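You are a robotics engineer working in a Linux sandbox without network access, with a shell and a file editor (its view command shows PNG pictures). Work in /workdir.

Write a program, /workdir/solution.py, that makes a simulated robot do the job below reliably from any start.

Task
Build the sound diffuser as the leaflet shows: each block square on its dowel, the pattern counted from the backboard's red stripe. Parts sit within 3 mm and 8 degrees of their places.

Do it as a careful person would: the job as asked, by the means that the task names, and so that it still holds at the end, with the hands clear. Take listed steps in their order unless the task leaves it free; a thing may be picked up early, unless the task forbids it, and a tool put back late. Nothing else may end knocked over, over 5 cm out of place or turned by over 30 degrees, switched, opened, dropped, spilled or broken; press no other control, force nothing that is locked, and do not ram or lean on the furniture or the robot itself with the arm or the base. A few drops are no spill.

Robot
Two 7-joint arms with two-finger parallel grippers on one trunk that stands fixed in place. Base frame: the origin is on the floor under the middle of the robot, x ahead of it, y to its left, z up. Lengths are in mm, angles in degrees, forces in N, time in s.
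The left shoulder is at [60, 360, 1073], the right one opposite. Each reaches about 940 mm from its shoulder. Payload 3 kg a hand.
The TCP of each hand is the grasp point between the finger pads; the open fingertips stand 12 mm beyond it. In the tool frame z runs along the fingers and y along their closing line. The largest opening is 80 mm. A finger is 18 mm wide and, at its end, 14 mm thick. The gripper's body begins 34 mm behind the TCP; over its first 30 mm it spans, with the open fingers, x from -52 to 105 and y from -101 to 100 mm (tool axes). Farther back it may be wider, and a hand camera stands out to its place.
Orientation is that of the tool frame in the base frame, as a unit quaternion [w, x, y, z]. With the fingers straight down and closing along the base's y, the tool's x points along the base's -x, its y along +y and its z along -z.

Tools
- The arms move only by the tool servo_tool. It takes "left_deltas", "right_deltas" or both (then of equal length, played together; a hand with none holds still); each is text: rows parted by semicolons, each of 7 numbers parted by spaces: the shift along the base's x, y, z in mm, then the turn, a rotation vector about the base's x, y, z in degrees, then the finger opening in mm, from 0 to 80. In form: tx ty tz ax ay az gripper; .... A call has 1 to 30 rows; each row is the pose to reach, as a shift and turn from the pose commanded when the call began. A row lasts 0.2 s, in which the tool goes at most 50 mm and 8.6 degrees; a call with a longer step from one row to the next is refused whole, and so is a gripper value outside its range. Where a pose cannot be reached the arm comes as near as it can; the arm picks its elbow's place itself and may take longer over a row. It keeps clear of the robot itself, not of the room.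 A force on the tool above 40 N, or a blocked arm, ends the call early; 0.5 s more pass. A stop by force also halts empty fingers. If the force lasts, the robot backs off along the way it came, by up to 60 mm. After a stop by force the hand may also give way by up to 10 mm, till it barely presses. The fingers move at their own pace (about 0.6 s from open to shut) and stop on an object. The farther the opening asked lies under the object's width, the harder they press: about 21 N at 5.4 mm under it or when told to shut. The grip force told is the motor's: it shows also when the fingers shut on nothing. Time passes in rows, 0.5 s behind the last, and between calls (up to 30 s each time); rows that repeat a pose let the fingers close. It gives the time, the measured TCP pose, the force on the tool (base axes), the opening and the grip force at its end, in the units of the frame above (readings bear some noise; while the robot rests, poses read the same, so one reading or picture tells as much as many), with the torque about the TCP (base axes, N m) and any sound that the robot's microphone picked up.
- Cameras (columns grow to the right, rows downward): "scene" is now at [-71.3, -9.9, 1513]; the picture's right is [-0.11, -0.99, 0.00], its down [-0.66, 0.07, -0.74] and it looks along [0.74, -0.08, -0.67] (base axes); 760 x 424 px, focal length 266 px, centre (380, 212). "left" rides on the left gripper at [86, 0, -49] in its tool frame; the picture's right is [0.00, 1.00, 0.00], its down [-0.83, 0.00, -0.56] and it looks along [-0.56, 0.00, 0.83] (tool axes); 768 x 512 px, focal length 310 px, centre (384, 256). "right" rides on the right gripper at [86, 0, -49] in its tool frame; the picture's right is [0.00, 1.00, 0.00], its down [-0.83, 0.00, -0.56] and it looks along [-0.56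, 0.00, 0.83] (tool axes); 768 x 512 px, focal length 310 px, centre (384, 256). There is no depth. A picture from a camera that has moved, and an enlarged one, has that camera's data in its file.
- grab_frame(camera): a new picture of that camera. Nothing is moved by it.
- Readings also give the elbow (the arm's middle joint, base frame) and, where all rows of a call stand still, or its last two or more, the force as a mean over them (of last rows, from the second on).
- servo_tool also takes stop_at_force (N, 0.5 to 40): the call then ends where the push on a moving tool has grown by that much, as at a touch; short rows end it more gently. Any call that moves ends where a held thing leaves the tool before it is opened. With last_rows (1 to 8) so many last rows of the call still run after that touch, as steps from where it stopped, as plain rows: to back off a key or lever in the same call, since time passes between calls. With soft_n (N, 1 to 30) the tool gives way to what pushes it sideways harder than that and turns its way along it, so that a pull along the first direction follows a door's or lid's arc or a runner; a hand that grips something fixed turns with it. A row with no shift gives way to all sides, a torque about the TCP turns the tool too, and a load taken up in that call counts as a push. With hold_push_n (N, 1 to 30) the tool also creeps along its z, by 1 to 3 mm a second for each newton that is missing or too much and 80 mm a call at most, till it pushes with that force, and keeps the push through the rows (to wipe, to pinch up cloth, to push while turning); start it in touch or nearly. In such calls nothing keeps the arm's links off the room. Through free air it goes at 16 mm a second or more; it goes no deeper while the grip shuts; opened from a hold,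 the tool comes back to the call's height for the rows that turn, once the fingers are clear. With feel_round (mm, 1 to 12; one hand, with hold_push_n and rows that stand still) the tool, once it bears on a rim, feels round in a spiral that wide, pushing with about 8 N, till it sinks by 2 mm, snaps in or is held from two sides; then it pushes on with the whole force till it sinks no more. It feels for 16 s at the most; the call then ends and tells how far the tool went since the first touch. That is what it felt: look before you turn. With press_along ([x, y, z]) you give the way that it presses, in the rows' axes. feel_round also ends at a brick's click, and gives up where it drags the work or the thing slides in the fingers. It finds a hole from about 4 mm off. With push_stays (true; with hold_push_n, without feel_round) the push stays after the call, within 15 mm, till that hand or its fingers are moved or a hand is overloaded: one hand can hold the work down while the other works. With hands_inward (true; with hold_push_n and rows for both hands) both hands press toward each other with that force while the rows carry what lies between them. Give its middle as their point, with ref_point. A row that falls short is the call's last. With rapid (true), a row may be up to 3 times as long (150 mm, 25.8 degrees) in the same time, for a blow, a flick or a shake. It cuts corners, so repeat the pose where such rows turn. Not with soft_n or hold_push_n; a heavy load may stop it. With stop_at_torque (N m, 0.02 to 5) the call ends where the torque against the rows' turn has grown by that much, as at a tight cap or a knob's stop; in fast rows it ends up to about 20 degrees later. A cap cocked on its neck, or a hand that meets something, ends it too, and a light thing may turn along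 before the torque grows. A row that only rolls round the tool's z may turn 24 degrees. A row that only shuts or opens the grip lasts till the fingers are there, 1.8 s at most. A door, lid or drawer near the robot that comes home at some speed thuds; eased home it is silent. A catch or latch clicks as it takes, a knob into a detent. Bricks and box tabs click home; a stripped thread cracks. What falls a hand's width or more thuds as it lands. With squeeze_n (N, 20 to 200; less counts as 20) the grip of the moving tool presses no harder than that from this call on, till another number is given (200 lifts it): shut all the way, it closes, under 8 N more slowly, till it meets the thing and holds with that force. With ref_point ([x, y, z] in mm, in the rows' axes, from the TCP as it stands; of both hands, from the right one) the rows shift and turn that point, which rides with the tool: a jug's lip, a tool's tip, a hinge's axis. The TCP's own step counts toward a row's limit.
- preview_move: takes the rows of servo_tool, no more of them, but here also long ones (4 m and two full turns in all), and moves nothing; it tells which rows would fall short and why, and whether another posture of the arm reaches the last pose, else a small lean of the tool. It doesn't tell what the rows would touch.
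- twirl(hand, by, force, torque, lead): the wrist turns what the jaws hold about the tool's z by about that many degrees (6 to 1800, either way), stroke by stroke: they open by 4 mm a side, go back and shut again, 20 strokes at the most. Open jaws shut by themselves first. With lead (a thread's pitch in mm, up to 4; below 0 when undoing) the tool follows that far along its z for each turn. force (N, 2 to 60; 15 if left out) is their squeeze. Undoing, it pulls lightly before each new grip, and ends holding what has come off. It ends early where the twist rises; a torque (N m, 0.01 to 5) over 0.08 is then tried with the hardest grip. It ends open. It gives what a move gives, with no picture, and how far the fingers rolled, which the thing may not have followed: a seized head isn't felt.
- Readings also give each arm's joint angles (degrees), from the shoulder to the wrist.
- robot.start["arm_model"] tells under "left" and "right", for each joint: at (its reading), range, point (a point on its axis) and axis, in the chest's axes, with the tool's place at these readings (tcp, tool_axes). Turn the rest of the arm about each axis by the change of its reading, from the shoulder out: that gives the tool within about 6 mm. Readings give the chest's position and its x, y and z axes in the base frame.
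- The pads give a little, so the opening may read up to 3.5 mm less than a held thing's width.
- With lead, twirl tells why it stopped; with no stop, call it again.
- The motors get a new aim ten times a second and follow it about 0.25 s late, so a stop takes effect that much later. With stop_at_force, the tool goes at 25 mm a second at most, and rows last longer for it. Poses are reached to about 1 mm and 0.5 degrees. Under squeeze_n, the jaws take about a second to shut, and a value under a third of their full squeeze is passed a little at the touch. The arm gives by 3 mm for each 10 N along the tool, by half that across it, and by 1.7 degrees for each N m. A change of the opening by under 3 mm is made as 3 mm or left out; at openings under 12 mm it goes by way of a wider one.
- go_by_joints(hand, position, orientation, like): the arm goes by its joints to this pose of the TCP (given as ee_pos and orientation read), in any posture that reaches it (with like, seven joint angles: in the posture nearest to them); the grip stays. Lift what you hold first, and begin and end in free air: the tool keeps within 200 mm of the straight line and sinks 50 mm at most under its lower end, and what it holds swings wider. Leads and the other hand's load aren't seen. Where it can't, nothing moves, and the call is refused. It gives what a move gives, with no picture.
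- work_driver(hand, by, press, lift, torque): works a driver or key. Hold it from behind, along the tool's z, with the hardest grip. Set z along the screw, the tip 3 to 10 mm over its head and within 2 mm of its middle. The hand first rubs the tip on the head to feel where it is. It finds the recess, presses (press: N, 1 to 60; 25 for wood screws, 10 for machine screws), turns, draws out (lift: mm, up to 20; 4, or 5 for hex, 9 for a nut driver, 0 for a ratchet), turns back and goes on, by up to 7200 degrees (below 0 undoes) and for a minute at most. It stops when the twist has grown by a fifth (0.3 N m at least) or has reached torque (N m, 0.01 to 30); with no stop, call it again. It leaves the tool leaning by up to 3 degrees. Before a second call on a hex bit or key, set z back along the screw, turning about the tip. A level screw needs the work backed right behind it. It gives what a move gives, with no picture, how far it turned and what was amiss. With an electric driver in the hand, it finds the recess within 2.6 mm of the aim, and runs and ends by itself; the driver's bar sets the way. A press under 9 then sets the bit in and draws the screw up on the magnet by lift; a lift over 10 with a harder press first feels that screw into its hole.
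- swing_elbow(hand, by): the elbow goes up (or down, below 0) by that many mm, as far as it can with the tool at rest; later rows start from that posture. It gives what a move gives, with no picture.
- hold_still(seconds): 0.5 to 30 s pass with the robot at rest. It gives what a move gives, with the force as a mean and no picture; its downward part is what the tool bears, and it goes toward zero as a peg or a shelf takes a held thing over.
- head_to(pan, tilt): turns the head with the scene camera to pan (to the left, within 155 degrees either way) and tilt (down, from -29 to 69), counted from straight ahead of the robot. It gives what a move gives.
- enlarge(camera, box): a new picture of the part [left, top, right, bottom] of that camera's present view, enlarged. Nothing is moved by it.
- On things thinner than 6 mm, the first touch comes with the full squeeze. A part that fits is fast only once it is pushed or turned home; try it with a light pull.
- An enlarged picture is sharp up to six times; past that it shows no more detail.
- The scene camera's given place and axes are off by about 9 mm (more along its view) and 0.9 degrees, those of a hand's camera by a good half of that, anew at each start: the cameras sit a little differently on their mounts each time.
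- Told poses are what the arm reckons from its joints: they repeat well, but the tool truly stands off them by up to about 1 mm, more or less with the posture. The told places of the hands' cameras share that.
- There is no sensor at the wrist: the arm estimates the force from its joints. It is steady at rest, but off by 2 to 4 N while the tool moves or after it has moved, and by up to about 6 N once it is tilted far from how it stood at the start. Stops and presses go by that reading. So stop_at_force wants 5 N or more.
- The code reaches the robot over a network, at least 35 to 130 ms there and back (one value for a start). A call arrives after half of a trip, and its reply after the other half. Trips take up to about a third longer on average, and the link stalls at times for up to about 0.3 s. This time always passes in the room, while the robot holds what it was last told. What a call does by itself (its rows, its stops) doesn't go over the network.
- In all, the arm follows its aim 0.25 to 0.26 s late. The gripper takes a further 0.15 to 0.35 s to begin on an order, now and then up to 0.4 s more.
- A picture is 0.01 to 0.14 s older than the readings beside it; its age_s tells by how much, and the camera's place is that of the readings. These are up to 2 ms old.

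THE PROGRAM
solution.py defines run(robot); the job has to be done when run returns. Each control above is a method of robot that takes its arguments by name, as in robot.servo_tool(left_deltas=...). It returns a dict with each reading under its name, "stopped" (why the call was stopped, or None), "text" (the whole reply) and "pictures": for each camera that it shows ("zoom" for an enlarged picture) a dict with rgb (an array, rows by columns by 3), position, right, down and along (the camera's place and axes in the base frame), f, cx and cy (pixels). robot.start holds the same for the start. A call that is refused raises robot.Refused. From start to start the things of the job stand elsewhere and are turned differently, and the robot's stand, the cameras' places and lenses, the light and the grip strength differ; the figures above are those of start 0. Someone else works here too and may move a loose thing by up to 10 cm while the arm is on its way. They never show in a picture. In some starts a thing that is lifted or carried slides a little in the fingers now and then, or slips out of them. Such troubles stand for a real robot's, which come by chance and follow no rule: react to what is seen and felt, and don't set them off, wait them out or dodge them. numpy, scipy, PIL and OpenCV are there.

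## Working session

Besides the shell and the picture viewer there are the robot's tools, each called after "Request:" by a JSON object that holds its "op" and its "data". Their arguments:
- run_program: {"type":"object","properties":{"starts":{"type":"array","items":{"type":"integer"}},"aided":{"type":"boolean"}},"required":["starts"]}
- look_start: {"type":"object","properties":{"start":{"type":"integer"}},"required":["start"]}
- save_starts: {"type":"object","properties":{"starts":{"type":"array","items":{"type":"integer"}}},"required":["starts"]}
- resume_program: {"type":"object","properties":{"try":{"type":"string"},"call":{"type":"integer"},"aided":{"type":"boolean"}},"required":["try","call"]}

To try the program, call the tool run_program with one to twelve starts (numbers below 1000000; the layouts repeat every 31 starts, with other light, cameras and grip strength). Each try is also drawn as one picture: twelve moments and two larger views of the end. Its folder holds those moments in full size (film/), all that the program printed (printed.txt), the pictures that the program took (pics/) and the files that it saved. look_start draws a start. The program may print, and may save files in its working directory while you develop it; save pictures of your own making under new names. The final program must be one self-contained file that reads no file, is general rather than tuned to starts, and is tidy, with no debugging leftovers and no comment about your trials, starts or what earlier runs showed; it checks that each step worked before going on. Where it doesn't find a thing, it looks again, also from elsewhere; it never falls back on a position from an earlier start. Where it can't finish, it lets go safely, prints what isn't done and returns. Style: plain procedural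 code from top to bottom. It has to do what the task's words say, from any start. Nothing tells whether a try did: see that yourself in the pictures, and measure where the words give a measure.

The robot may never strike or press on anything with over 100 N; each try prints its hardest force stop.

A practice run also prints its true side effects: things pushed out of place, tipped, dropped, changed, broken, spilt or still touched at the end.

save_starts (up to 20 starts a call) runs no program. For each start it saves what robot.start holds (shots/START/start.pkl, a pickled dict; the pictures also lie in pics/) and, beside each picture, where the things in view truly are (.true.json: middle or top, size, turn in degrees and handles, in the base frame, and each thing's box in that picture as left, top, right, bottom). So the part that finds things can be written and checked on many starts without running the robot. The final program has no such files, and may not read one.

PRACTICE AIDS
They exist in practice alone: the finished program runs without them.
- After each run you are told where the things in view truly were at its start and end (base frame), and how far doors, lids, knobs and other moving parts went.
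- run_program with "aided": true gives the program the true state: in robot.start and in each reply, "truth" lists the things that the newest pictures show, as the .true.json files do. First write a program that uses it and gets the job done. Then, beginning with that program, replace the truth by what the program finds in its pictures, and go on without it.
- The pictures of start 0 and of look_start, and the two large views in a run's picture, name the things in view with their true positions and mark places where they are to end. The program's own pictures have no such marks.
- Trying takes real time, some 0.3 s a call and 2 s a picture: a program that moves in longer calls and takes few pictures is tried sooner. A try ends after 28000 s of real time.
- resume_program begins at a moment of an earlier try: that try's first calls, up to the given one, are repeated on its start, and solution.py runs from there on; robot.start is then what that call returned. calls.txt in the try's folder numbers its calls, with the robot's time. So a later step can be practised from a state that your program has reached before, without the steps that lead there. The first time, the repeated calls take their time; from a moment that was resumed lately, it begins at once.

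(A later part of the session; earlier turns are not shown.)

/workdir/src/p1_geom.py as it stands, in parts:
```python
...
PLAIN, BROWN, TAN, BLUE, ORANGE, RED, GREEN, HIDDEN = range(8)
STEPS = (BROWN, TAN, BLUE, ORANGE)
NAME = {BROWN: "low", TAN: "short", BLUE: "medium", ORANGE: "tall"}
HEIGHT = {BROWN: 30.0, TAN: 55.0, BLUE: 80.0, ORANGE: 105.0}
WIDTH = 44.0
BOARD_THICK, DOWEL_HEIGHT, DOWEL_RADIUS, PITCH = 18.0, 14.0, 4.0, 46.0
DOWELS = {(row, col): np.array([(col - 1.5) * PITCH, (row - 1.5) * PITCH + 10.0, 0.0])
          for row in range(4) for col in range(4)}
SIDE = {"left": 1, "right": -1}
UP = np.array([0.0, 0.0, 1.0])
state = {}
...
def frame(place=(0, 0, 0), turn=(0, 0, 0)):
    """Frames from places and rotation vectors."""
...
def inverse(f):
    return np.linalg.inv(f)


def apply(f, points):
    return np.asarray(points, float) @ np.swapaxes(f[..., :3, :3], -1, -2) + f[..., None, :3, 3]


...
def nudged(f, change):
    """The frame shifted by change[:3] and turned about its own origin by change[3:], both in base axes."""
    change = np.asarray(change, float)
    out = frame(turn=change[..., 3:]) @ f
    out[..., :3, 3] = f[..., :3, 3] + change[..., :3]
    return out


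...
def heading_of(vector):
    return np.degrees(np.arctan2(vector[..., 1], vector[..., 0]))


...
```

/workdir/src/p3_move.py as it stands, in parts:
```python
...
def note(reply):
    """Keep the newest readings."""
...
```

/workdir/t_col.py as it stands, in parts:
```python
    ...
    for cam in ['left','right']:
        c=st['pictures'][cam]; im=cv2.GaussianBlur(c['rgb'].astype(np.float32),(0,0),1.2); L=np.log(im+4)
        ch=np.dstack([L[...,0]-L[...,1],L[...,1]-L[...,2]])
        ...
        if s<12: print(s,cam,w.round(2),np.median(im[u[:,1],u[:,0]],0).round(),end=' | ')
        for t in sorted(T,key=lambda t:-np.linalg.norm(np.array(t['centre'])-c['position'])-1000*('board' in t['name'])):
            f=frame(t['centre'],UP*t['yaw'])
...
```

View /workdir/pics/a.png

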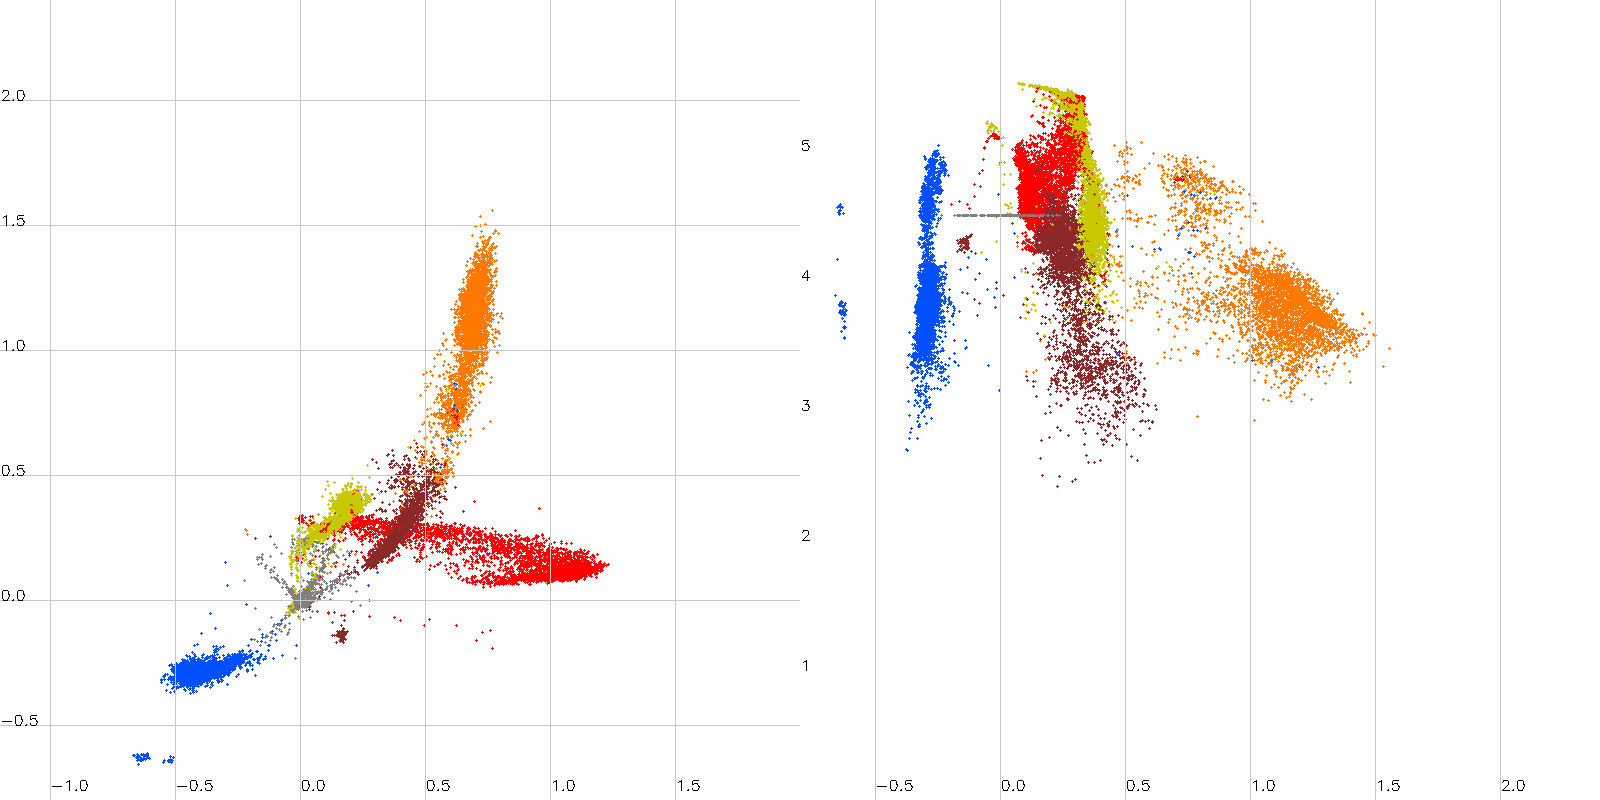

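```bash
cd /workdir; cat > src/p4_see.py <<'E'

# ---------------------------------------------------------------- pictures

# Each label's typical log(red / green), log(green / blue) and brightness, with the table taken as grey.
SWATCHES = ((PLAIN, 0.0, 0.0, 4.3), (BLUE, -0.30, -0.24, 4.0), (BLUE, -0.18, -0.19, 4.8), (GREEN, -0.25, 0.22, 4.2),
            (TAN, 0.17, 0.38, 4.3), (TAN, 0.06, 0.26, 5.4), (BROWN, 0.29, 0.16, 4.2), (BROWN, 0.45, 0.40, 3.4),
            (BROWN, 0.26, 0.20, 2.4), (ORANGE, 0.55, 0.58, 5.0), (ORANGE, 0.68, 0.95, 3.6), (ORANGE, 0.30, 0.85, 5.2),
            (RED, 0.92, 0.14, 4.3))
OPPONENT = np.array([[1, -1, 0], [0, 1, -1], [1 / 3, 1 / 3, 1 / 3]], np.float32)
CORNERS = np.array(list(itertools.product((-1.0, 1.0), repeat=3)))


def box(low, high):
    """A box along the axes, as its frame and its half sizes."""
    return frame(np.add(low, high) / 2), np.abs(np.subtract(high, low)) / 2


def finger_boxes(gap):
    """The fingers in the tool's frame."""
    inner = gap / 2
    return [box((-wide, side * (inner + near), low), (wide, side * (inner + far), high)) for side in (-1, 1)
            for wide, near, far, low, high in ((9, 0, 14, -12, 12), (10.5, 6, 26, -34, -10))]


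def camera_frame(view):
    return view["told"] @ state["mount"][view["camera"]]


def pixels(view, points):
    """Where points of the base frame lie in the picture, and their depth."""
    camera = camera_frame(view)
    local = (points - camera[:3, 3]) @ camera[:3, :3]
    depth = np.maximum(local[..., 2], 1.0)
    return view["f"] * local[..., :2] / depth[..., None] + view["centre"], depth


def onto_level(view, spots, level):
    """Where the rays through these pixels meet a level plane."""
    camera = camera_frame(view)
    rays = np.column_stack([(spots - view["centre"]) / view["f"], np.ones(len(spots))]) @ camera[:3, :3].T
    return camera[:3, 3] + rays * ((level - camera[2, 3]) / np.minimum(rays[:, 2:], -1e-3))


def look_up(image, spots):
    """The image's values at the nearest pixels; spots outside it get the rim's."""
    high, wide = image.shape[:2]
    index = np.clip(spots[..., 1] + 0.5, 0, high - 1).astype(int) * wide + np.clip(spots[..., 0] + 0.5, 0, wide - 1).astype(int)
    return image.reshape(high * wide, *image.shape[2:]).take(index, axis=0)


def paint_box(image, view, f, half, value):
    spots, depth = pixels(view, apply(f, CORNERS * half))
    if depth.min() > 5:
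        cv2.fillConvexPoly(image, cv2.convexHull(spots.round().astype(np.int32)), value)


def make_view(camera, picture):
    """A picture with its camera's data and a colour label for each pixel."""
    told = np.eye(4)
    axes = np.column_stack([picture["right"], picture["down"], picture["along"]])
    told[:3, :3], told[:3, 3] = Rotation.from_matrix(axes).as_matrix(), picture["position"]
    rgb = np.asarray(picture["rgb"], np.float32)
    tone = np.log(cv2.GaussianBlur(rgb, (0, 0), 1.0) + 4) @ OPPONENT.T
    view = {"camera": camera, "told": told, "f": picture["f"], "centre": np.array([picture["cx"], picture["cy"]]) - 0.5,
            "sharp": cv2.GaussianBlur(rgb, (0, 0), 0.7), "tone": tone, "own": []}
    if camera not in state["cast"]:
        greys = tone[(np.abs(tone[..., :2]).max(2) < 0.2) & (tone[..., 2] > 4.1) & (tone[..., 2] < 5.3)]
        state["cast"][camera] = np.median(greys[:, :2], 0) if len(greys) else np.zeros(2)
    tone[..., :2] -= state["cast"][camera]
    swatches = np.array(SWATCHES, np.float32)
    distances = [((tone - s[1:]) ** 2) @ np.float32([1, 1, 0.008]) for s in swatches]
    label = swatches[np.argmin(distances, 0), 0].astype(np.uint8)
    label[(label == PLAIN) & (view["sharp"][..., :2].min(2) > 247)] = TAN
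    if camera in SIDE:
        view["tool"] = told @ state["tool_from_camera"][camera]
        view["own"] = [(view["tool"] @ f, half) for f, half in finger_boxes(state["gap"][camera])]
        for f, half in view["own"]:
            paint_box(label, view, f, half + 1, HIDDEN)
    label[[0, -1]] = label[:, [0, -1]] = HIDDEN
    view["label"] = label
    return view


def grab(robot, camera):
    return make_view(camera, robot.grab_frame(camera=camera)["pictures"][camera])


def enlarged(robot, view, points):
    """A new picture of the part of the present view in which the points lie."""
    high, wide = view["label"].shape
    spots = pixels(view, np.asarray(points, float))[0]
    low = np.clip(spots.min(0), 0, (wide - 40, high - 40))
    part = [int(v) for v in (*low, *np.clip(spots.max(0), low + 40, (wide, high)))]
    return make_view(view["camera"], robot.enlarge(camera=view["camera"], box=part)["pictures"]["zoom"])


# ---------------------------------------------------------------- fitting boxes to pictures
# A shape is a list of pieces (frame within the shape, half sizes, colour).

EDGES = np.array([(a, b) for a, b in itertools.combinations(range(8), 2) if np.abs(CORNERS[a] - CORNERS[b]).sum() == 2])
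EDGE_FACES = np.array([[axis + 3 * (CORNERS[a, axis] > 0) for axis in range(3) if CORNERS[a, axis] == CORNERS[b, axis]]
                       for a, b in EDGES])
BOARD_SHAPE = [(*box((-100, -110, -BOARD_THICK), (100, 110, 0)), TAN), (*box((-96, -106, 0), (96, -90, 0.1)), RED)]


def half_size(colour):
    return np.array([WIDTH, WIDTH, HEIGHT[colour]]) / 2


def block_shape(colour):
    return [(np.eye(4), half_size(colour), colour)]


def outline(view, frames, half, count):
    """Points along the edges of boxes as the view shows them. For each edge in sight: its box, its number, whether
    it bounds the silhouette, its outward normal in the picture, and its points' pixels and depths."""
    local = (inverse(camera_frame(view)) @ frames).astype(np.float32)
    eye = -np.einsum("nij,ni->nj", local[:, :3, :3], local[:, :3, 3])
    facing = np.hstack([eye < -half, eye > half])[:, EDGE_FACES].sum(2)
    which, edge = np.nonzero(facing)
    corners = np.float32(CORNERS * half) @ np.swapaxes(local[:, :3, :3], 1, 2) + local[:, None, :3, 3]
    start, end = corners[which, EDGES[edge, 0]], corners[which, EDGES[edge, 1]]
    line = np.cross(start, end)
    outward = np.where((line * local[which, :3, 3]).sum(1) > 0, -1, 1) / (np.hypot(line[:, 0], line[:, 1]) + 1e-9)
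    points = start[:, None] + (end - start)[:, None] * np.float32((np.arange(count) + 0.5) / count)[:, None]
    depth = np.maximum(points[..., 2], 1)
    spots = points[..., :2] * (view["f"] / depth)[..., None] + np.float32(view["centre"])
    return which, edge, facing[which, edge] == 1, np.float32(line[:, :2] * outward[:, None]), spots, depth


def match(views, frames, shape, reach, count=3):
    """How well the shape at each of the frames explains the pictures, from below 0 to about 1: its colour should lie
    just inside each edge, and something else at most reach away on the other side."""
    gain, weight = np.zeros((2, len(frames)))
    for view, (place, half, colour) in itertools.product(views, shape):
        which, _, bounds, normal, spots, depth = outline(view, frames @ place, half, count)
        across = normal[:, None] * np.maximum(reach * view["f"] / depth, 1.6)[..., None]
        inner = look_up(view["label"], spots - across)
        step = look_up(view["tone"], spots - across) - look_up(view["tone"], spots + across)
        contrast = np.minimum(np.sqrt(step ** 2 @ np.float32([36, 36, 12])), 1)
        own, bare, shown = inner == colour, (inner == PLAIN) | (inner == GREEN), inner != HIDDEN
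        worth = np.where(bounds, 1.0, 0.5)
        gain += np.bincount(which, (own * (0.3 + 0.7 * contrast) - 0.5 * bare).sum(1) * worth, len(frames))
        weight += np.bincount(which, (0.5 * shown + 0.5 * (own | bare)).sum(1) * worth, len(frames))
    return gain / (weight + 0.5 * count)


def search(views, start, shape, spread, reaches, axes=None, tries=120, count=3):
    """Improve a frame by rounds of random trials. The spread (three shifts, three turns) is along the given axes."""
    axes = np.eye(3) if axes is None else axes[:3, :3]
    random, spread, best = np.random.default_rng(0), np.array(spread, float), start
    for reach in reaches:
        changes = random.normal(size=(tries, 6)) * spread
        changes[0] = 0
        in_base = (changes.reshape(-1, 3) @ axes.T).reshape(-1, 6)
        top = np.argsort(-match(views, nudged(best, in_base), shape, reach, count))[:max(tries // 20, 4)]
        best = nudged(best, in_base[top].mean(0))
        spread = 0.45 * spread + 0.45 * changes[top].std(0)
    return best


def screened(eye, points, boxes, margin):
    """Which points the boxes hide from the eye."""
    hidden = np.zeros(len(points), bool)
    for f, half in boxes:
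        origin = (eye - f[:3, 3]) @ f[:3, :3]
        rays = (points - eye) @ f[:3, :3] + 1e-9
        a, b = (-half - margin - origin) / rays, (half + margin - origin) / rays
        enter, leave = np.minimum(a, b).max(1), np.maximum(a, b).min(1)
        hidden |= (enter < leave) & (enter < 1) & (leave > 0)
    return hidden


def edge_samples(view, f, shape, screens, dowels):
    """The points on the shape's edges that the view can see: their places within the shape, normals and colours."""
    eye = camera_frame(view)[:3, 3]
    solid = [(f @ place, half) for place, half, _ in shape if half[2] > 10]
    samples = []
    for place, half, colour in shape:
        count = 24 if half[0] > WIDTH else 9
        _, edge, _, normal, _, _ = outline(view, (f @ place)[None], half, count)
        start, end = CORNERS[EDGES[edge, 0]], CORNERS[EDGES[edge, 1]]
        upper = (start[:, 2] > 0) | (len(shape) == 1)
        points = (start[:, None] + (end - start)[:, None] * np.linspace(0.08, 0.92, count)[:, None])[upper] * half
        points = apply(place, points.reshape(-1, 3))
        others = [(g, h) for g, h in solid if not np.allclose(g, f @ place)]
        keep = ~screened(eye, apply(f, points), others + screens + view["own"], 1.0)
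        samples.append((points[keep], np.repeat(normal[upper], count, 0)[keep], np.full(keep.sum(), colour)))
    for foot in dowels:
        sight = apply(inverse(f), [eye])[0] - foot
        if np.hypot(*sight[:2]) > 0.35 * sight[2]:
            aside = DOWEL_RADIUS * np.cross(UP, sight) / np.hypot(*sight[:2])
            points = np.array([foot + side * aside + UP * z for side in (1, -1) for z in (4, 7, 10)])
            spots = pixels(view, apply(f, points))[0]
            along = np.repeat(spots[[2, 5]] - spots[[0, 3]], 3, 0)
            keep = ~screened(eye, apply(f, points), solid + screens + view["own"], 2.0)
            normal = along[:, ::-1] * (1, -1) / np.linalg.norm(along, axis=1, keepdims=True).clip(1e-6)
            samples.append((points[keep], normal[keep], np.full(keep.sum(), TAN)))
    points, normals, colours = (np.concatenate(part) for part in zip(*samples))
    spots, depth = pixels(view, apply(f, points))
    inside = (depth > 20) & (spots > 6).all(1) & (spots < np.array(view["label"].shape[::-1]) - 7).all(1)
    return points[inside], normals[inside], colours[inside]


def find_edges(view, f, shape, window, screens, dowels=()):
    """The picture's edges within window of the shape's: (view, points, normals, pixels), and how many were sought."""
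    points, normals, colours = edge_samples(view, f, shape, screens, dowels)
    if not len(points):
        return (view, points, normals, np.zeros((0, 2))), 0
    spots, depth = pixels(view, apply(f, points))
    span = np.maximum(window * view["f"] / depth, 2.5)
    steps = np.linspace(-1, 1, 21)
    lines = spots[:, None] + normals[:, None] * (span[:, None] * steps)[..., None]
    along = (normals[:, ::-1] * (1, -1))[:, None]
    profile = sum(cv2.remap(view["sharp"], np.float32(lines + k * along), None, cv2.INTER_CUBIC) for k in (-1.5, 0, 1.5)) / 3
    slope = np.linalg.norm(np.gradient(profile, axis=1) @ OPPONENT.T * (1.5, 1.5, 1), axis=2)
    slope /= (span * (steps[1] - steps[0]) * (profile.mean((1, 2)) + 15))[:, None]
    peaks = (slope[:, 1:-1] >= slope[:, :-2]) & (slope[:, 1:-1] > slope[:, 2:])
    at = (peaks * slope[:, 1:-1] * np.exp(-steps[1:-1] ** 2)).argmax(1) + 1
    rows = np.arange(len(points))
    before, peak, after = slope[rows, at - 1], slope[rows, at], slope[rows, at + 1]
    offset = steps[at] + (steps[1] - steps[0]) * (before - after) / (2 * (before - 2 * peak + after) - 1e-9)
    found = spots + normals * (offset * span)[:, None]
    beside = [look_up(view["label"], found + k * normals) == colours for k in (-5, -3, 3)]
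    good = peaks[rows, at - 1] & (peak > 0.022) & np.any(beside, 0)
    return (view, points[good], normals[good], found[good]), len(points)


def edge_errors(f, found):
    """How far the shape's edges lie from those found, in pixels."""
    return np.concatenate([((pixels(view, apply(f, points))[0] - spots) * normals).sum(1)
                           for view, points, normals, spots in found])


def fit(views, start, shape, spread, windows, screens=(), dowels=(), axes=None):
    """Lay the shape's edges onto the pictures' edges, staying near the start by the spread along the given axes.
    Gives the frame and the share of the edge points in sight that agree with it."""
    axes = np.eye(3) if axes is None else axes[:3, :3]
    basis = np.kron(np.eye(2), axes) * np.array(spread, float)
    change, sought = np.zeros(6), 0
    for window in windows:
        found, counts = zip(*[find_edges(view, nudged(start, basis @ change), shape, window, list(screens), dowels)
                              for view in views])
        sought = sum(counts)
        for _ in range(4):
            errors = edge_errors(nudged(start, basis @ change), found)
            slopes = np.column_stack([edge_errors(nudged(start, basis @ (change + 0.01 * e)), found) - errors
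                                      for e in np.eye(6)]) / 0.01
            weighted = slopes.T / (1 + (errors / max(0.5 * window, 0.7)) ** 2)
            change -= np.linalg.solve(weighted @ slopes + np.eye(6), weighted @ errors + change)
    best = nudged(start, basis @ change)
    return best, (np.abs(edge_errors(best, found)) < 1.5).sum() / (sought + 5)

E
cat > src/p5_find.py <<'E'

# ---------------------------------------------------------------- finding the board and calibrating the cameras on it

def level_frame(f):
    return frame(f[:3, 3], UP * heading_of(f[:3, 0]))


def spot_board(views, level):
    """The board's rough frame, found by its red stripe, and how well it matches."""
    seeds = np.vstack([onto_level(view, np.argwhere(view["label"] == RED)[:, ::-1], level) for view in views])
    seeds = np.unique((seeds[(seeds[:, 0] > 300) & (seeds[:, 0] < 1100) & (np.abs(seeds[:, 1]) < 700)] / 12).round(), axis=0) * 12
    if not len(seeds):
        return None, 0.0
    seeds[:, 2] = level
    frames = (frame(seeds[:, None], UP * np.arange(0, 360, 5)[:, None]) @ frame((0, 98, 0))).reshape(-1, 4, 4)
    best = frames[match(views, frames, BOARD_SHAPE, 7, 6).argmax()]
    best = search(views, best, BOARD_SHAPE, (8, 8, 5, 0, 0, 3), (7, 6, 5, 4, 3, 3), count=8)
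    return best, match(views, best[None], BOARD_SHAPE, 4, 8)[0]


def calibrate(views, board):
    """Find how the cameras truly sit on their mounts from several views of the board. Gives the board's frame,
    or None if the views don't agree."""
    found = []
    for view in views:
        rough = search([view], board, BOARD_SHAPE, (12, 12, 8, 0, 0, 1.5), (8, 8, 7, 6, 5, 4, 3, 2), count=10, tries=200)
        fine, share = fit([view], rough, BOARD_SHAPE, (5, 5, 8, 1, 1, 1), (4, 3, 2), dowels=DOWELS.values())
        if share > 0.35:
            found.append(find_edges(view, fine, BOARD_SHAPE, 2, [], DOWELS.values())[0])
    cameras = ["scene", *SIDE]
    if any(sum(part[0]["camera"] == hand for part in found) < 3 for hand in SIDE):
        return None
    mount_spread = np.array([[6, 6, 9, 0.7, 0.7, 0.7]] + 2 * [[4, 4, 5, 0.4, 0.4, 0.4]])
    arm_spread = np.array([0.4, 0.4, 0.4, 0.03, 0.03, 0.03])

    def unpack(values):
        mounts = values[4:22].reshape(3, 6) * mount_spread
        state["mount"].update(zip(cameras, frame(mounts[:, :3], mounts[:, 3:])))
        return nudged(board, [*values[:3], 0, 0, values[3]])

    def errors(values):
        seen = nudged(unpack(values), values[22:].reshape(-1, 6) * arm_spread)
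        off = np.concatenate([edge_errors(f, [part]) for f, part in zip(seen, found)])
        return np.concatenate([np.arcsinh(2 * off) / 2, values[4:]])

    values = least_squares(errors, np.zeros(22 + 6 * len(found)), max_nfev=40, x_scale="jac").x
    board = unpack(values)
    state["dbg"] = values
    return board if np.abs(values[22:]).max() < 6 else None

E
cat > dev.py <<'E'
import pickle,time,sys,glob,os
for p in sorted(glob.glob('/workdir/src/p[0-9]*.py')): exec(compile(open(p).read(),p,'exec'))
np.set_printoptions(precision=2,suppress=True,linewidth=170)
def init(st):
    state.clear()
    state.update(tool={}, joints={}, gap={}, opening={h: 80.0 for h in SIDE}, chest=np.array(st["chest position"], float),
                 arms={h: {k: np.array(v, float) for k, v in m.items()} for h, m in st["arm_model"].items()},cast={},mount={c:np.eye(4) for c in ['scene',*SIDE]},tool_from_camera={})
    note(st)
    for h in SIDE:
        p=st['pictures'][h]; t=np.eye(4); t[:3]=np.column_stack([p['right'],p['down'],p['along'],p['position']]); state['tool_from_camera'][h]=inverse(t)@state['tool'][h]
PAL=np.array([[110,110,110],[30,50,110],[120,210,240],[220,110,30],[0,120,255],[60,0,255],[60,160,60],[0,0,0]],np.uint8)
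def draw(view,items,im=None):
    if im is None: im=np.clip(255*(view['sharp'][...,::-1]/255)**.7,0,255).astype(np.uint8).copy()
    for f,half,col in items:
        w,e,b,n,s,d=outline(view,f[None],half,40)
        for p in s[d>5][::2]:
            if abs(p).max()<3000: cv2.circle(im,(int(p[0]*8),int(p[1]*8)),4,col,-1,cv2.LINE_AA,3)
    return im
def sheet(ims,cols,name='/workdir/pics/a.png',size=(768,512)):
    ims=[cv2.resize(i,size,interpolation=cv2.INTER_AREA) if i.shape[1::-1]!=size else i for i in ims]
    while len(ims)%cols: ims.append(ims[0]*0)
    cv2.imwrite(name,np.vstack([np.hstack(ims[i:i+cols]) for i in range(0,len(ims),cols)]))
E
cat > t_cal.py <<'E'
from dev import *
for s in [25,12,3]:
    D=pickle.load(open(f'runs/009_start{s}/survey.pkl','rb')); init(D['start'])
    t=time.time()
    V=[make_view(l['cam'],l['pic']) for l in D['log'][1:]]
    print('views',time.time()-t,state['cast'])
    b,sc=spot_board(V[:3],758); print(b[:3,3],heading_of(b[:3,0]),sc,time.time()-t)
    b=calibrate([V[1]]+V[4:],b); v=state['dbg']; print(v[22:].reshape(-1,6)*[.4,.4,.4,.03,.03,.03]); print(v[4:22].reshape(3,6))
    print(b[:3,3],heading_of(b[:3,0]),D['truth'][0]['centre'],D['truth'][0]['yaw'],time.time()-t)
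    pickle.dump((state['mount'],b),open(f'runs/009_start{s}/cal.pkl','wb'))
    if s==25:
        V=[make_view(l['cam'],l['pic']) for l in D['log'][1:]]
        sheet([x for i in (0,5,7,12) for x in (draw(V[i],[(b@p,h,(0,255,0)) for p,h,c in BOARD_SHAPE]),PAL[V[i]['label']])],2,size=(600,400))
E
python3 t_cal.py
```

```text
views 1.2701573371887207 {'scene': array([0.05, 0.08], dtype=float32), 'left': array([0.03, 0.05], dtype=float32), 'right': array([0.01, 0.06], dtype=float32)}
[746.67 -55.92 755.42] -84.83451591678417 0.8302475716918707 1.597017765045166
[[-0.02  0.03 -0.01 -0.   -0.   -0.  ]
 [-0.1  -0.08  0.   -0.    0.    0.  ]
 [ 0.49  0.28 -0.18 -0.    0.    0.01]
 [ 0.46 -0.03  0.26  0.01  0.01  0.  ]
 [ 0.56  0.41  0.22  0.    0.01 -0.01]
 [-0.05  0.12 -0.   -0.    0.    0.  ]
 [ 0.12 -0.33 -0.34  0.    0.   -0.  ]
 [-0.34 -0.18 -0.14  0.   -0.01  0.  ]
 [-0.46 -0.05 -0.14 -0.01  0.   -0.01]
 [-0.85  0.08  0.87  0.    0.01  0.  ]
 [ 0.2  -0.26 -0.54 -0.01  0.    0.  ]]
[[ 1.32 -0.71  0.22  0.99  0.14  1.  ]
 [-1.04  0.91  1.57  0.4  -0.66  1.63]
 [ 0.05 -1.51 -1.16  0.65 -0.11 -0.42]]
[768.74 -66.66 756.71] -85.96772400990254 [769.0, -66.0, 756.0] -86.0 3.293997049331665
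views 1.0786645412445068 {'scene': array([0.  , 0.03], dtype=float32), 'left': array([0.01, 0.04], dtype=float32), 'right': array([0.  , 0.03], dtype=float32)}
[550.92  -1.79 758.31] 95.5591095473551 0.5625 1.4049279689788818
[[-0.04 -0.01  0.01 -0.    0.    0.  ]
 [-0.09  0.07 -0.12 -0.    0.    0.  ]
 [ 0.02 -0.41  0.23 -0.   -0.   -0.  ]
 [ 0.36 -0.17  0.09 -0.   -0.   -0.  ]
 [ 0.12 -0.01 -0.03 -0.    0.   -0.  ]
 [ 0.05  0.   -0.04 -0.    0.   -0.  ]
 [ 0.05  0.06  0.07 -0.   -0.    0.  ]
 [-0.19  0.22 -0.27 -0.    0.    0.  ]
 [-0.29  0.24  0.06  0.   -0.    0.01]]
[[-0.37 -0.76  2.18  2.01 -0.8   0.94]
 [ 0.11 -0.56  1.24 -0.3   0.83 -0.86]
 [ 0.21 -0.43 -0.83 -0.36  0.42 -0.99]]
[593.63   6.78 758.08] 95.04668571793333 [790.0, 23.0, 756.0] -85.0 2.207064151763916
views 1.056885004043579 {'scene': array([0.07, 0.06], dtype=float32), 'left': array([0.02, 0.01], dtype=float32), 'right': array([0.03, 0.05], dtype=float32)}
[756.44 -14.1  756.95] -90.09698665211576 0.9462068965517242 1.412369728088379
[[ 0.   -0.   -0.02  0.   -0.    0.  ]
 [-0.34  0.23 -0.46 -0.   -0.   -0.  ]
 [ 0.64 -0.06  0.27 -0.   -0.    0.  ]
 [-0.12  0.19  0.19  0.01  0.01  0.01]
 [-0.33  0.2   0.39 -0.    0.01 -0.01]
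 [ 0.46 -0.08 -0.3  -0.    0.    0.  ]
 [-0.05  0.01 -0.17  0.   -0.    0.01]
 [ 0.07 -0.21 -0.06 -0.   -0.01 -0.  ]
 [-0.08 -0.08 -0.03 -0.01  0.   -0.  ]
 [-0.5   0.01  0.34  0.    0.01  0.  ]
 [ 0.25 -0.2  -0.15  0.    0.   -0.  ]]
[[-0.13 -0.46 -0.83 -0.88  0.55 -0.06]
 [ 0.31  0.17  0.99 -0.66 -0.88  0.41]
 [ 0.61 -1.19 -0.02  0.62  0.25 -0.58]]
[742.92 -20.17 756.12] -90.05407019067663 [743.0, -20.0, 756.0] -90.0 2.9135639667510986
```

View /workdir/pics/a.png

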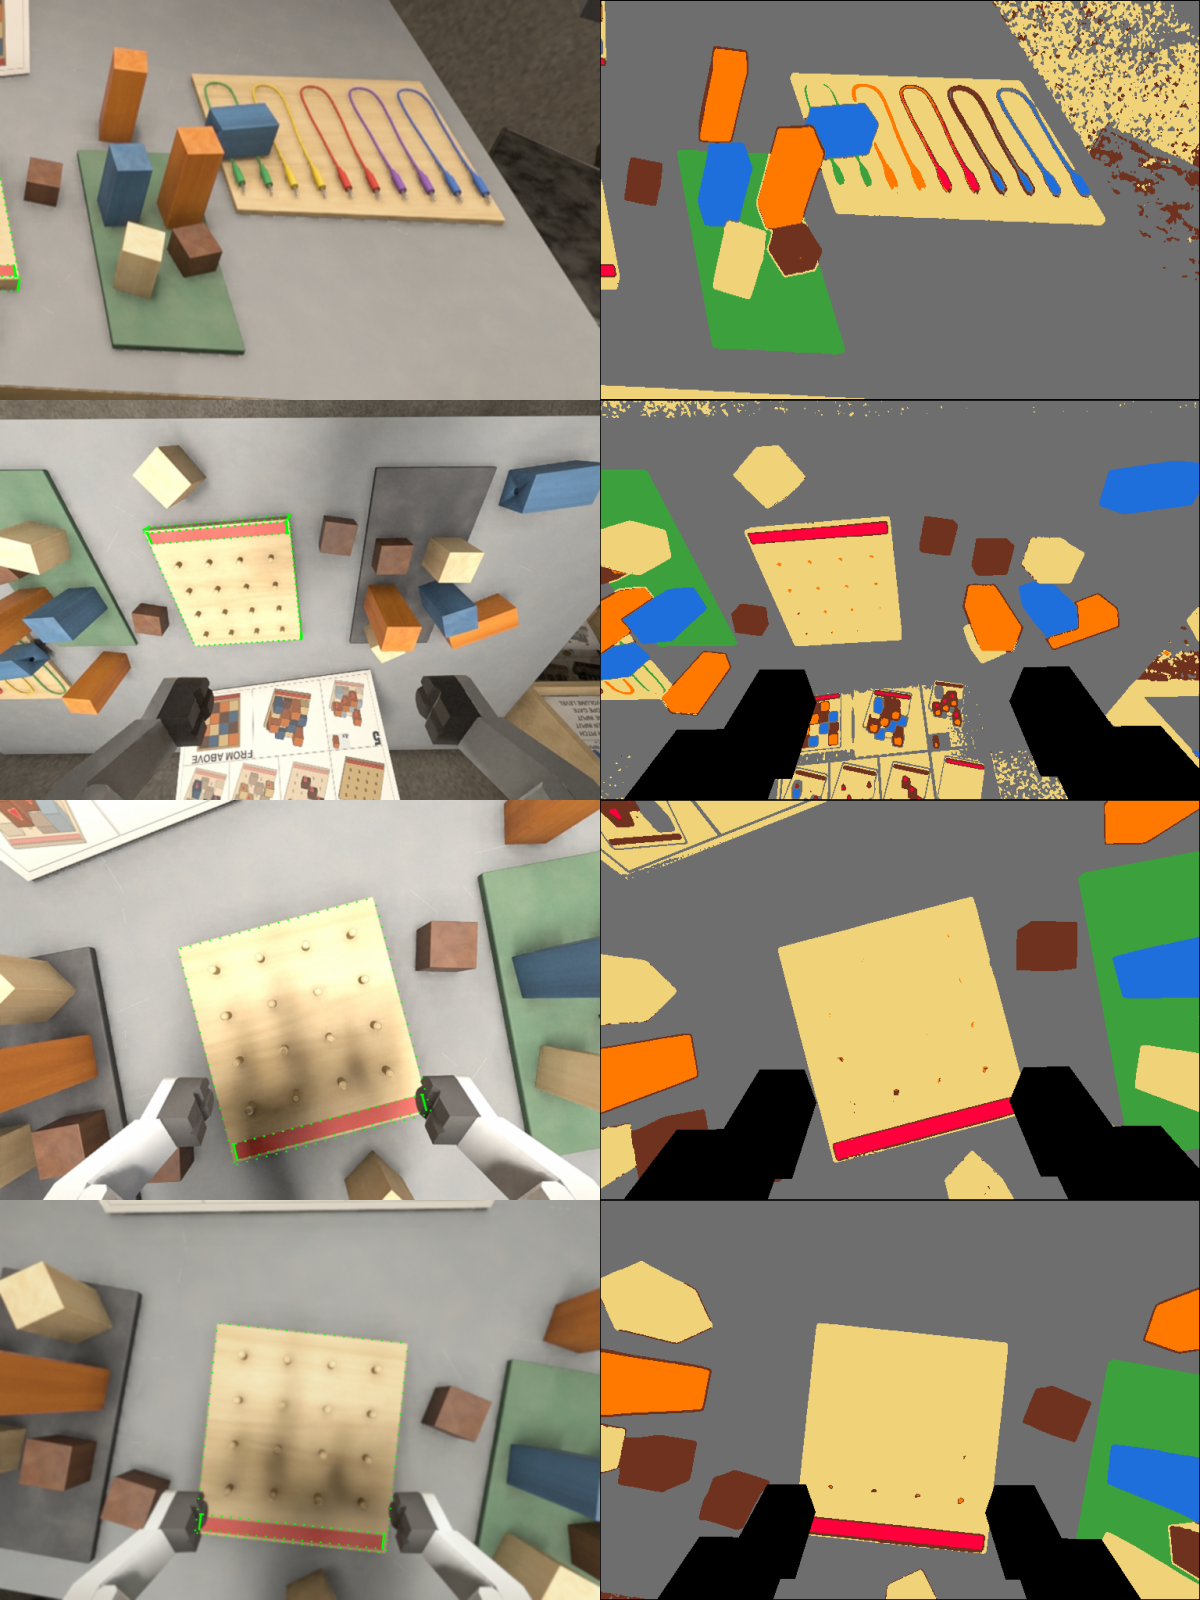

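```bash
cd /workdir; python3 - <<'E'
s=open('src/p5_find.py').read()
s=s.replace('''    best = frames[match(views, frames, BOARD_SHAPE, 7, 6).argmax()]
    best = search(views, best, BOARD_SHAPE, (8, 8, 5, 0, 0, 3), (7, 6, 5, 4, 3, 3), count=8)
''','''    stripe = [(x, -98, 0) for x in range(-84, 85, 12)]
    face = list(itertools.product((-80, -30, 30, 80), (-70, 10, 90), (0,)))
    votes = 0
    for points, colour in ((stripe, RED), (face, TAN)):
        points = apply(frames, points)
        votes += np.any([look_up(view["label"], pixels(view, points)[0]) == colour for view in views], 0).mean(1)
    best = search(views, frames[votes.argmax()], BOARD_SHAPE, (10, 10, 4, 0, 0, 4), (8, 8, 7, 6, 5, 4, 3), count=8)
''')
s+='''
# ---------------------------------------------------------------- finding the blocks

def block_box(block):
    return block["frame"], half_size(block["colour"])


def separation(frames, half, other, other_half):
    """The widest gap between boxes and another box along any separating axis; below 0 where they overlap."""
    local = inverse(other) @ frames
    turn, shift = local[..., :3, :3], local[..., :3, 3]
    size = np.abs(turn)
    gap = np.maximum((np.abs(shift) - size @ half - other_half).max(-1),
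                     (np.abs(np.einsum("...i,...ij->...j", shift, turn)) - other_half @ size - half).max(-1))
    for i, j in itertools.product(range(3), repeat=2):
        a, b, c, d = (i + 1) % 3, (i + 2) % 3, (j + 1) % 3, (j + 2) % 3
        room = (np.abs(shift[..., b] * turn[..., a, j] - shift[..., a] * turn[..., b, j])
                - other_half[a] * size[..., b, j] - other_half[b] * size[..., a, j]
                - half[c] * size[..., i, d] - half[d] * size[..., i, c])
        length = np.hypot(turn[..., a, j], turn[..., b, j])
        gap = np.where(length > 0.05, np.maximum(gap, room / np.maximum(length, 0.05)), gap)
    return gap


def likely_middles(views):
    """For each colour, the points over the table that could lie inside a block: no view sees bare table near them."""
    middle = state["board"][:3, 3]
    grid = np.stack(np.meshgrid(np.arange(440, 1080, 8.0), middle[1] + np.arange(-760, 760, 8.0),
                                state["table"] + np.arange(16, 170, 8.0)), -1).reshape(-1, 3)
    vetoes, votes = np.zeros(len(grid)), np.zeros((len(grid), HIDDEN + 1))
    for view in views:
        bare = cv2.medianBlur(np.uint8(np.isin(view["label"], (PLAIN, GREEN))), 5)
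        spots, depth = pixels(view, grid)
        label = look_up(view["label"], spots)
        room = look_up(cv2.distanceTransform(1 - bare, cv2.DIST_L2, 3), spots) * depth / view["f"]
        vetoes += (room < 8) & (label != HIDDEN)
        votes[np.arange(len(grid)), label] += 1
        keep = vetoes < 2
        grid, vetoes, votes = grid[keep], vetoes[keep], votes[keep]
    shown = votes[:, :HIDDEN].sum(1)
    return {colour: grid[(votes[:, colour] >= 2 + vetoes) & (votes[:, colour] >= 0.3 * shown)] for colour in STEPS}


def uncovered(views, blocks):
    """The views with these blocks blanked out."""
    views = [dict(view, label=view["label"].copy()) for view in views]
    for view, block in itertools.product(views, blocks):
        paint_box(view["label"], view, *block_box(block), HIDDEN)
    return views


def showing(views, f):
    """The views in which the place of the frame lies, or nearly so."""
    kept = []
    for view in views:
        spot, depth = pixels(view, f[:3, 3])
        if depth > 30 and (np.abs(spot - np.array(view["label"].shape[::-1]) / 2) < np.array(view["label"].shape[::-1]) / 2 + 10).all():
            kept.append(view)
    return kept


def trial_frames(middles, count, random):
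    """Blocks at these middles: some standing, some lying, some askew."""
    tips = random.choice([0.0, 90.0, -1.0], count, p=[0.5, 0.35, 0.15])
    askew = tips < 0
    tips[askew] = random.uniform(10, 90, askew.sum())
    places = middles[random.integers(len(middles), size=count)] + random.uniform(-4, 4, (count, 3))
    return (frame(places, random.uniform(0, 360, (count, 1)) * UP) @ frame(turn=tips[:, None] * (1, 0, 0))
            @ frame(turn=(askew * random.uniform(0, 90, count))[:, None] * UP))


def refined(views, f, colour, others):
    """The block's frame fitted to the edges that the other blocks leave in sight, and the share that agrees."""
    screens = [block_box(block) for block in others]
    return fit(showing(views, f), f, block_shape(colour), (6, 6, 6, 10, 10, 10), (4, 3, 2, 1.5), screens)


def find_blocks(views, known):
    """The known blocks together with those others that the views show, up to four of each colour."""
    blocks, random = list(known), np.random.default_rng(0)
    middles = likely_middles(views)
    for effort, colour in itertools.product((4000, 16000, 40000), STEPS[::-1]):
        if sum(block["colour"] == colour for block in blocks) >= 4:
            continue
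        shape, half, places = block_shape(colour), half_size(colour), middles[colour]
        for f, size in map(block_box, blocks):
            places = places[(np.abs(apply(inverse(f), places)) > size + 8).any(1)]
        if not len(places):
            continue
        frames = trial_frames(places, min(effort, effort * len(places) // 200), random)
        frames = frames[apply(frames, CORNERS * half)[..., 2].min(1) > state["table"] - 8]
        scores = match(views, frames, shape, 6, count=2)
        for _ in range(10):
            if not len(frames) or sum(block["colour"] == colour for block in blocks) >= 4:
                break
            near = np.linalg.norm(frames[:, :3, 3] - frames[scores.argmax(), :3, 3], axis=1) < 30
            close = showing(views, frames[scores.argmax()])
            trials = np.array([search(close, f, shape, (5, 5, 5, 10, 10, 14), (6, 5, 4, 3, 3), tries=80)
                               for f in frames[near][np.argsort(-scores[near])[:3]]])
            f, share = refined(views, trials[match(close, trials, shape, 2.5).argmax()], colour, blocks)
            score = match(close, f[None], shape, 2.5)[0]
            apart = all(separation(f, half, *block_box(block)) > -4 for block in blocks)
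            if state.get("dbg_find"): print(effort, NAME[colour], len(places), f[:3, 3].round(), round(scores.max(), 2), round(score, 2), round(share, 2), apart)
            if apart and score > 0.6 and share > 0.45:
                blocks.append({"colour": colour, "frame": f, "sure": False, "dowel": None})
                near |= separation(frames, half, f, half) < -12
            frames, scores = frames[~near], scores[~near]
    for block in blocks[len(known):]:
        block["frame"] = refined(views, block["frame"], block["colour"], [b for b in blocks if b is not block])[0]
    return blocks

'''
open('src/p5_find.py','w').write(s)
E
cat >> dev.py <<'E'
def compare(blocks,T,verbose=True):
    worst=0
    for t in T:
        if 'block' not in t['name']: continue
        c=[b for b in blocks if NAME[b['colour']]==t['name'].split()[0]]
        if not c: print('MISSING',t['name'],t['centre']); continue
        b=min(c,key=lambda b:np.linalg.norm(b['frame'][:3,3]-t['centre'])); d=b['frame'][:3,3]-t['centre']
        tilt=np.degrees(np.arccos(abs(b['frame'][2,2]))); dy=(heading_of(b['frame'][:3,0])-t['yaw']+45)%90-45 if t['tilt']<30 else 0
        bad=np.abs(d).max()>3 or abs(tilt-t['tilt'])>3 or abs(dy)>3
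        worst=max(worst,np.abs(d).max())
        if verbose or bad: print('BAD' if bad else '   ',t['name'][:5],t['centre'],d.round(1),'tilt',round(tilt,1),t['tilt'],'dyaw',round(dy,1))
    return worst
E
cat > t_cal.py <<'E'
from dev import *
for s in [25,12,3]:
    D=pickle.load(open(f'runs/009_start{s}/survey.pkl','rb')); init(D['start'])
    t=time.time()
    V=[make_view(l['cam'],l['pic']) for l in D['log'][1:]]
    b,sc=spot_board(V[:3],758); print(b[:3,3],heading_of(b[:3,0]),sc,time.time()-t)
    b=calibrate([V[1]]+V[4:],b)
    print(b[:3,3],heading_of(b[:3,0]),D['truth'][0]['centre'],D['truth'][0]['yaw'],time.time()-t)
    state['board']=b; state['table']=b[2,3]-18; state['dbg_find']=s==25
    B=find_blocks(V[:3]+V[4:],[]); print(len(B),time.time()-t, compare(B,D['truth'],s==25))
    pickle.dump((state['mount'],b,B),open(f'runs/009_start{s}/cal.pkl','wb'))
E
python3 t_cal.py
```

```text
[748.96 -56.14 753.63] -84.50538319490124 0.8779778356793561 1.2284016609191895
[768.76 -66.63 756.67] -85.96916192662869 [769.0, -66.0, 756.0] -86.0 2.8364858627319336
4000 tall 2361 [782. 171. 800.] 0.9 0.91 0.92 True
4000 tall 2361 [ 938. -338.  791.] 0.87 0.7 0.82 True
4000 tall 2361 [ 782. -391.  801.] 0.82 0.85 0.88 True
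4000 tall 2361 [831. 343. 760.] 0.42 0.67 0.71 True
4000 medium 1704 [ 782. -313.  788.] 0.82 0.86 0.9 True
4000 medium 1704 [ 903. -495.  774.] 0.8 0.65 0.95 True
4000 medium 1704 [615. 350. 761.] 0.76 0.93 0.96 True
4000 medium 1704 [776. 261. 788.] 0.73 0.74 0.83 True
4000 short 13083 [ 838. -557.  845.] 0.7 0.6 0.53 True
4000 short 13083 [ 965. -497.  768.] 0.7 0.6 0.66 True
4000 short 13083 [ 846. -516.  853.] 0.69 0.63 0.53 True
4000 short 13083 [705. 249. 775.] 0.69 0.92 0.94 True
4000 short 13083 [ 599. -109.  766.] 0.69 0.91 0.96 True
4000 low 1661 [705. 171. 763.] 0.85 0.7 0.68 True
4000 low 1661 [ 823. -220.  753.] 0.83 0.85 0.94 True
4000 low 1661 [677.  92. 754.] 0.82 0.88 0.83 True
4000 low 1661 [ 712. -392.  763.] 0.73 0.66 0.79 True
    low b [676.0, 92.0, 755.0] [ 0.5  0.1 -0.9] tilt 0.7 0 dyaw 0.4
BAD low b [704.0, 171.0, 764.0] [ 0.7  0.2 -1.8] tilt 66.4 0 dyaw 1.6
    low b [823.0, -219.0, 755.0] [ 0.3 -1.5 -1.6] tilt 0.4 0 dyaw -0.2
    low b [713.0, -390.0, 764.0] [-0.8 -1.8 -1.2] tilt 0.4 0 dyaw 0.1
BAD short [855.0, 185.0, 776.0] [-149.9   64.3   -0.5] tilt 0.4 0 dyaw -36.3
    short [704.0, 249.0, 776.0] [ 1.1  0.3 -0.5] tilt 0.4 0 dyaw -0.3
    short [599.0, -109.0, 767.0] [-0.1 -0.4 -0.9] tilt 0.1 0 dyaw 0.1
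BAD short [681.0, -314.0, 776.0] [-82.1 204.6  -9.9] tilt 0.1 0 dyaw -35.9
    mediu [775.0, 261.0, 789.0] [ 1.2  0.  -1.4] tilt 0.3 0 dyaw -0.1
    mediu [614.0, 349.0, 762.0] [ 1.4  0.6 -1. ] tilt 88.6 90 dyaw 0
    mediu [782.0, -311.0, 789.0] [-0.2 -2.1 -1.3] tilt 0.7 0 dyaw -0.1
    mediu [904.0, -493.0, 775.0] [-0.7 -2.2 -1.5] tilt 89.7 90 dyaw 0
    tall  [782.0, 171.0, 801.0] [ 0.3 -0.2 -0.6] tilt 0.1 0 dyaw 0.2
    tall  [829.0, 343.0, 762.0] [ 1.7  0.1 -1.9] tilt 89.5 90 dyaw 0
    tall  [782.0, -389.0, 801.0] [-0.5 -2.1 -0.1] tilt 0.7 0 dyaw -0.7
16 6.111036062240601 204.6497214617067
[749.87  15.56 755.3 ] -84.51456489477229 0.8249158249158249 1.214782953262329
[789.21  23.87 757.96] -85.09404165396046 [790.0, 23.0, 756.0] -85.0 2.805979013442993
BAD low b [593.0, 137.0, 755.0] [102.2  80.6   9.4] tilt 0.4 0 dyaw 20.7
BAD low b [574.0, -278.0, 761.0] [-104.9  395.7  122.2] tilt 78.6 11 dyaw 31.9
BAD low b [704.0, -364.0, 764.0] [-234.9  481.7  119.2] tilt 78.6 0 dyaw -29.1
BAD short [700.0, 294.0, 776.0] [-72.9   2.1   0.9] tilt 0.4 0 dyaw 30.4
BAD short [733.0, -498.0, 767.0] [175.8  50.1  50.2] tilt 85.6 0 dyaw -39.3
16 5.790603876113892 481.73332003241984
[757.54 -15.22 755.8 ] -89.77240214096409 0.9432918395573997 1.1255245208740234
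[742.88 -20.27 756.31] -90.07408579641834 [743.0, -20.0, 756.0] -90.0 2.551614761352539
BAD low b [745.0, -172.0, 755.0] [-42.2 405.    7.3] tilt 0.4 0 dyaw -11.5
BAD low b [704.0, -339.0, 764.0] [ -1.2 572.   -1.7] tilt 0.4 0 dyaw 3.5
BAD short [675.0, -447.0, 767.0] [170.   -8.5  73.3] tilt 12.6 0 dyaw -43.5
16 5.673685312271118 571.9595773881651
```

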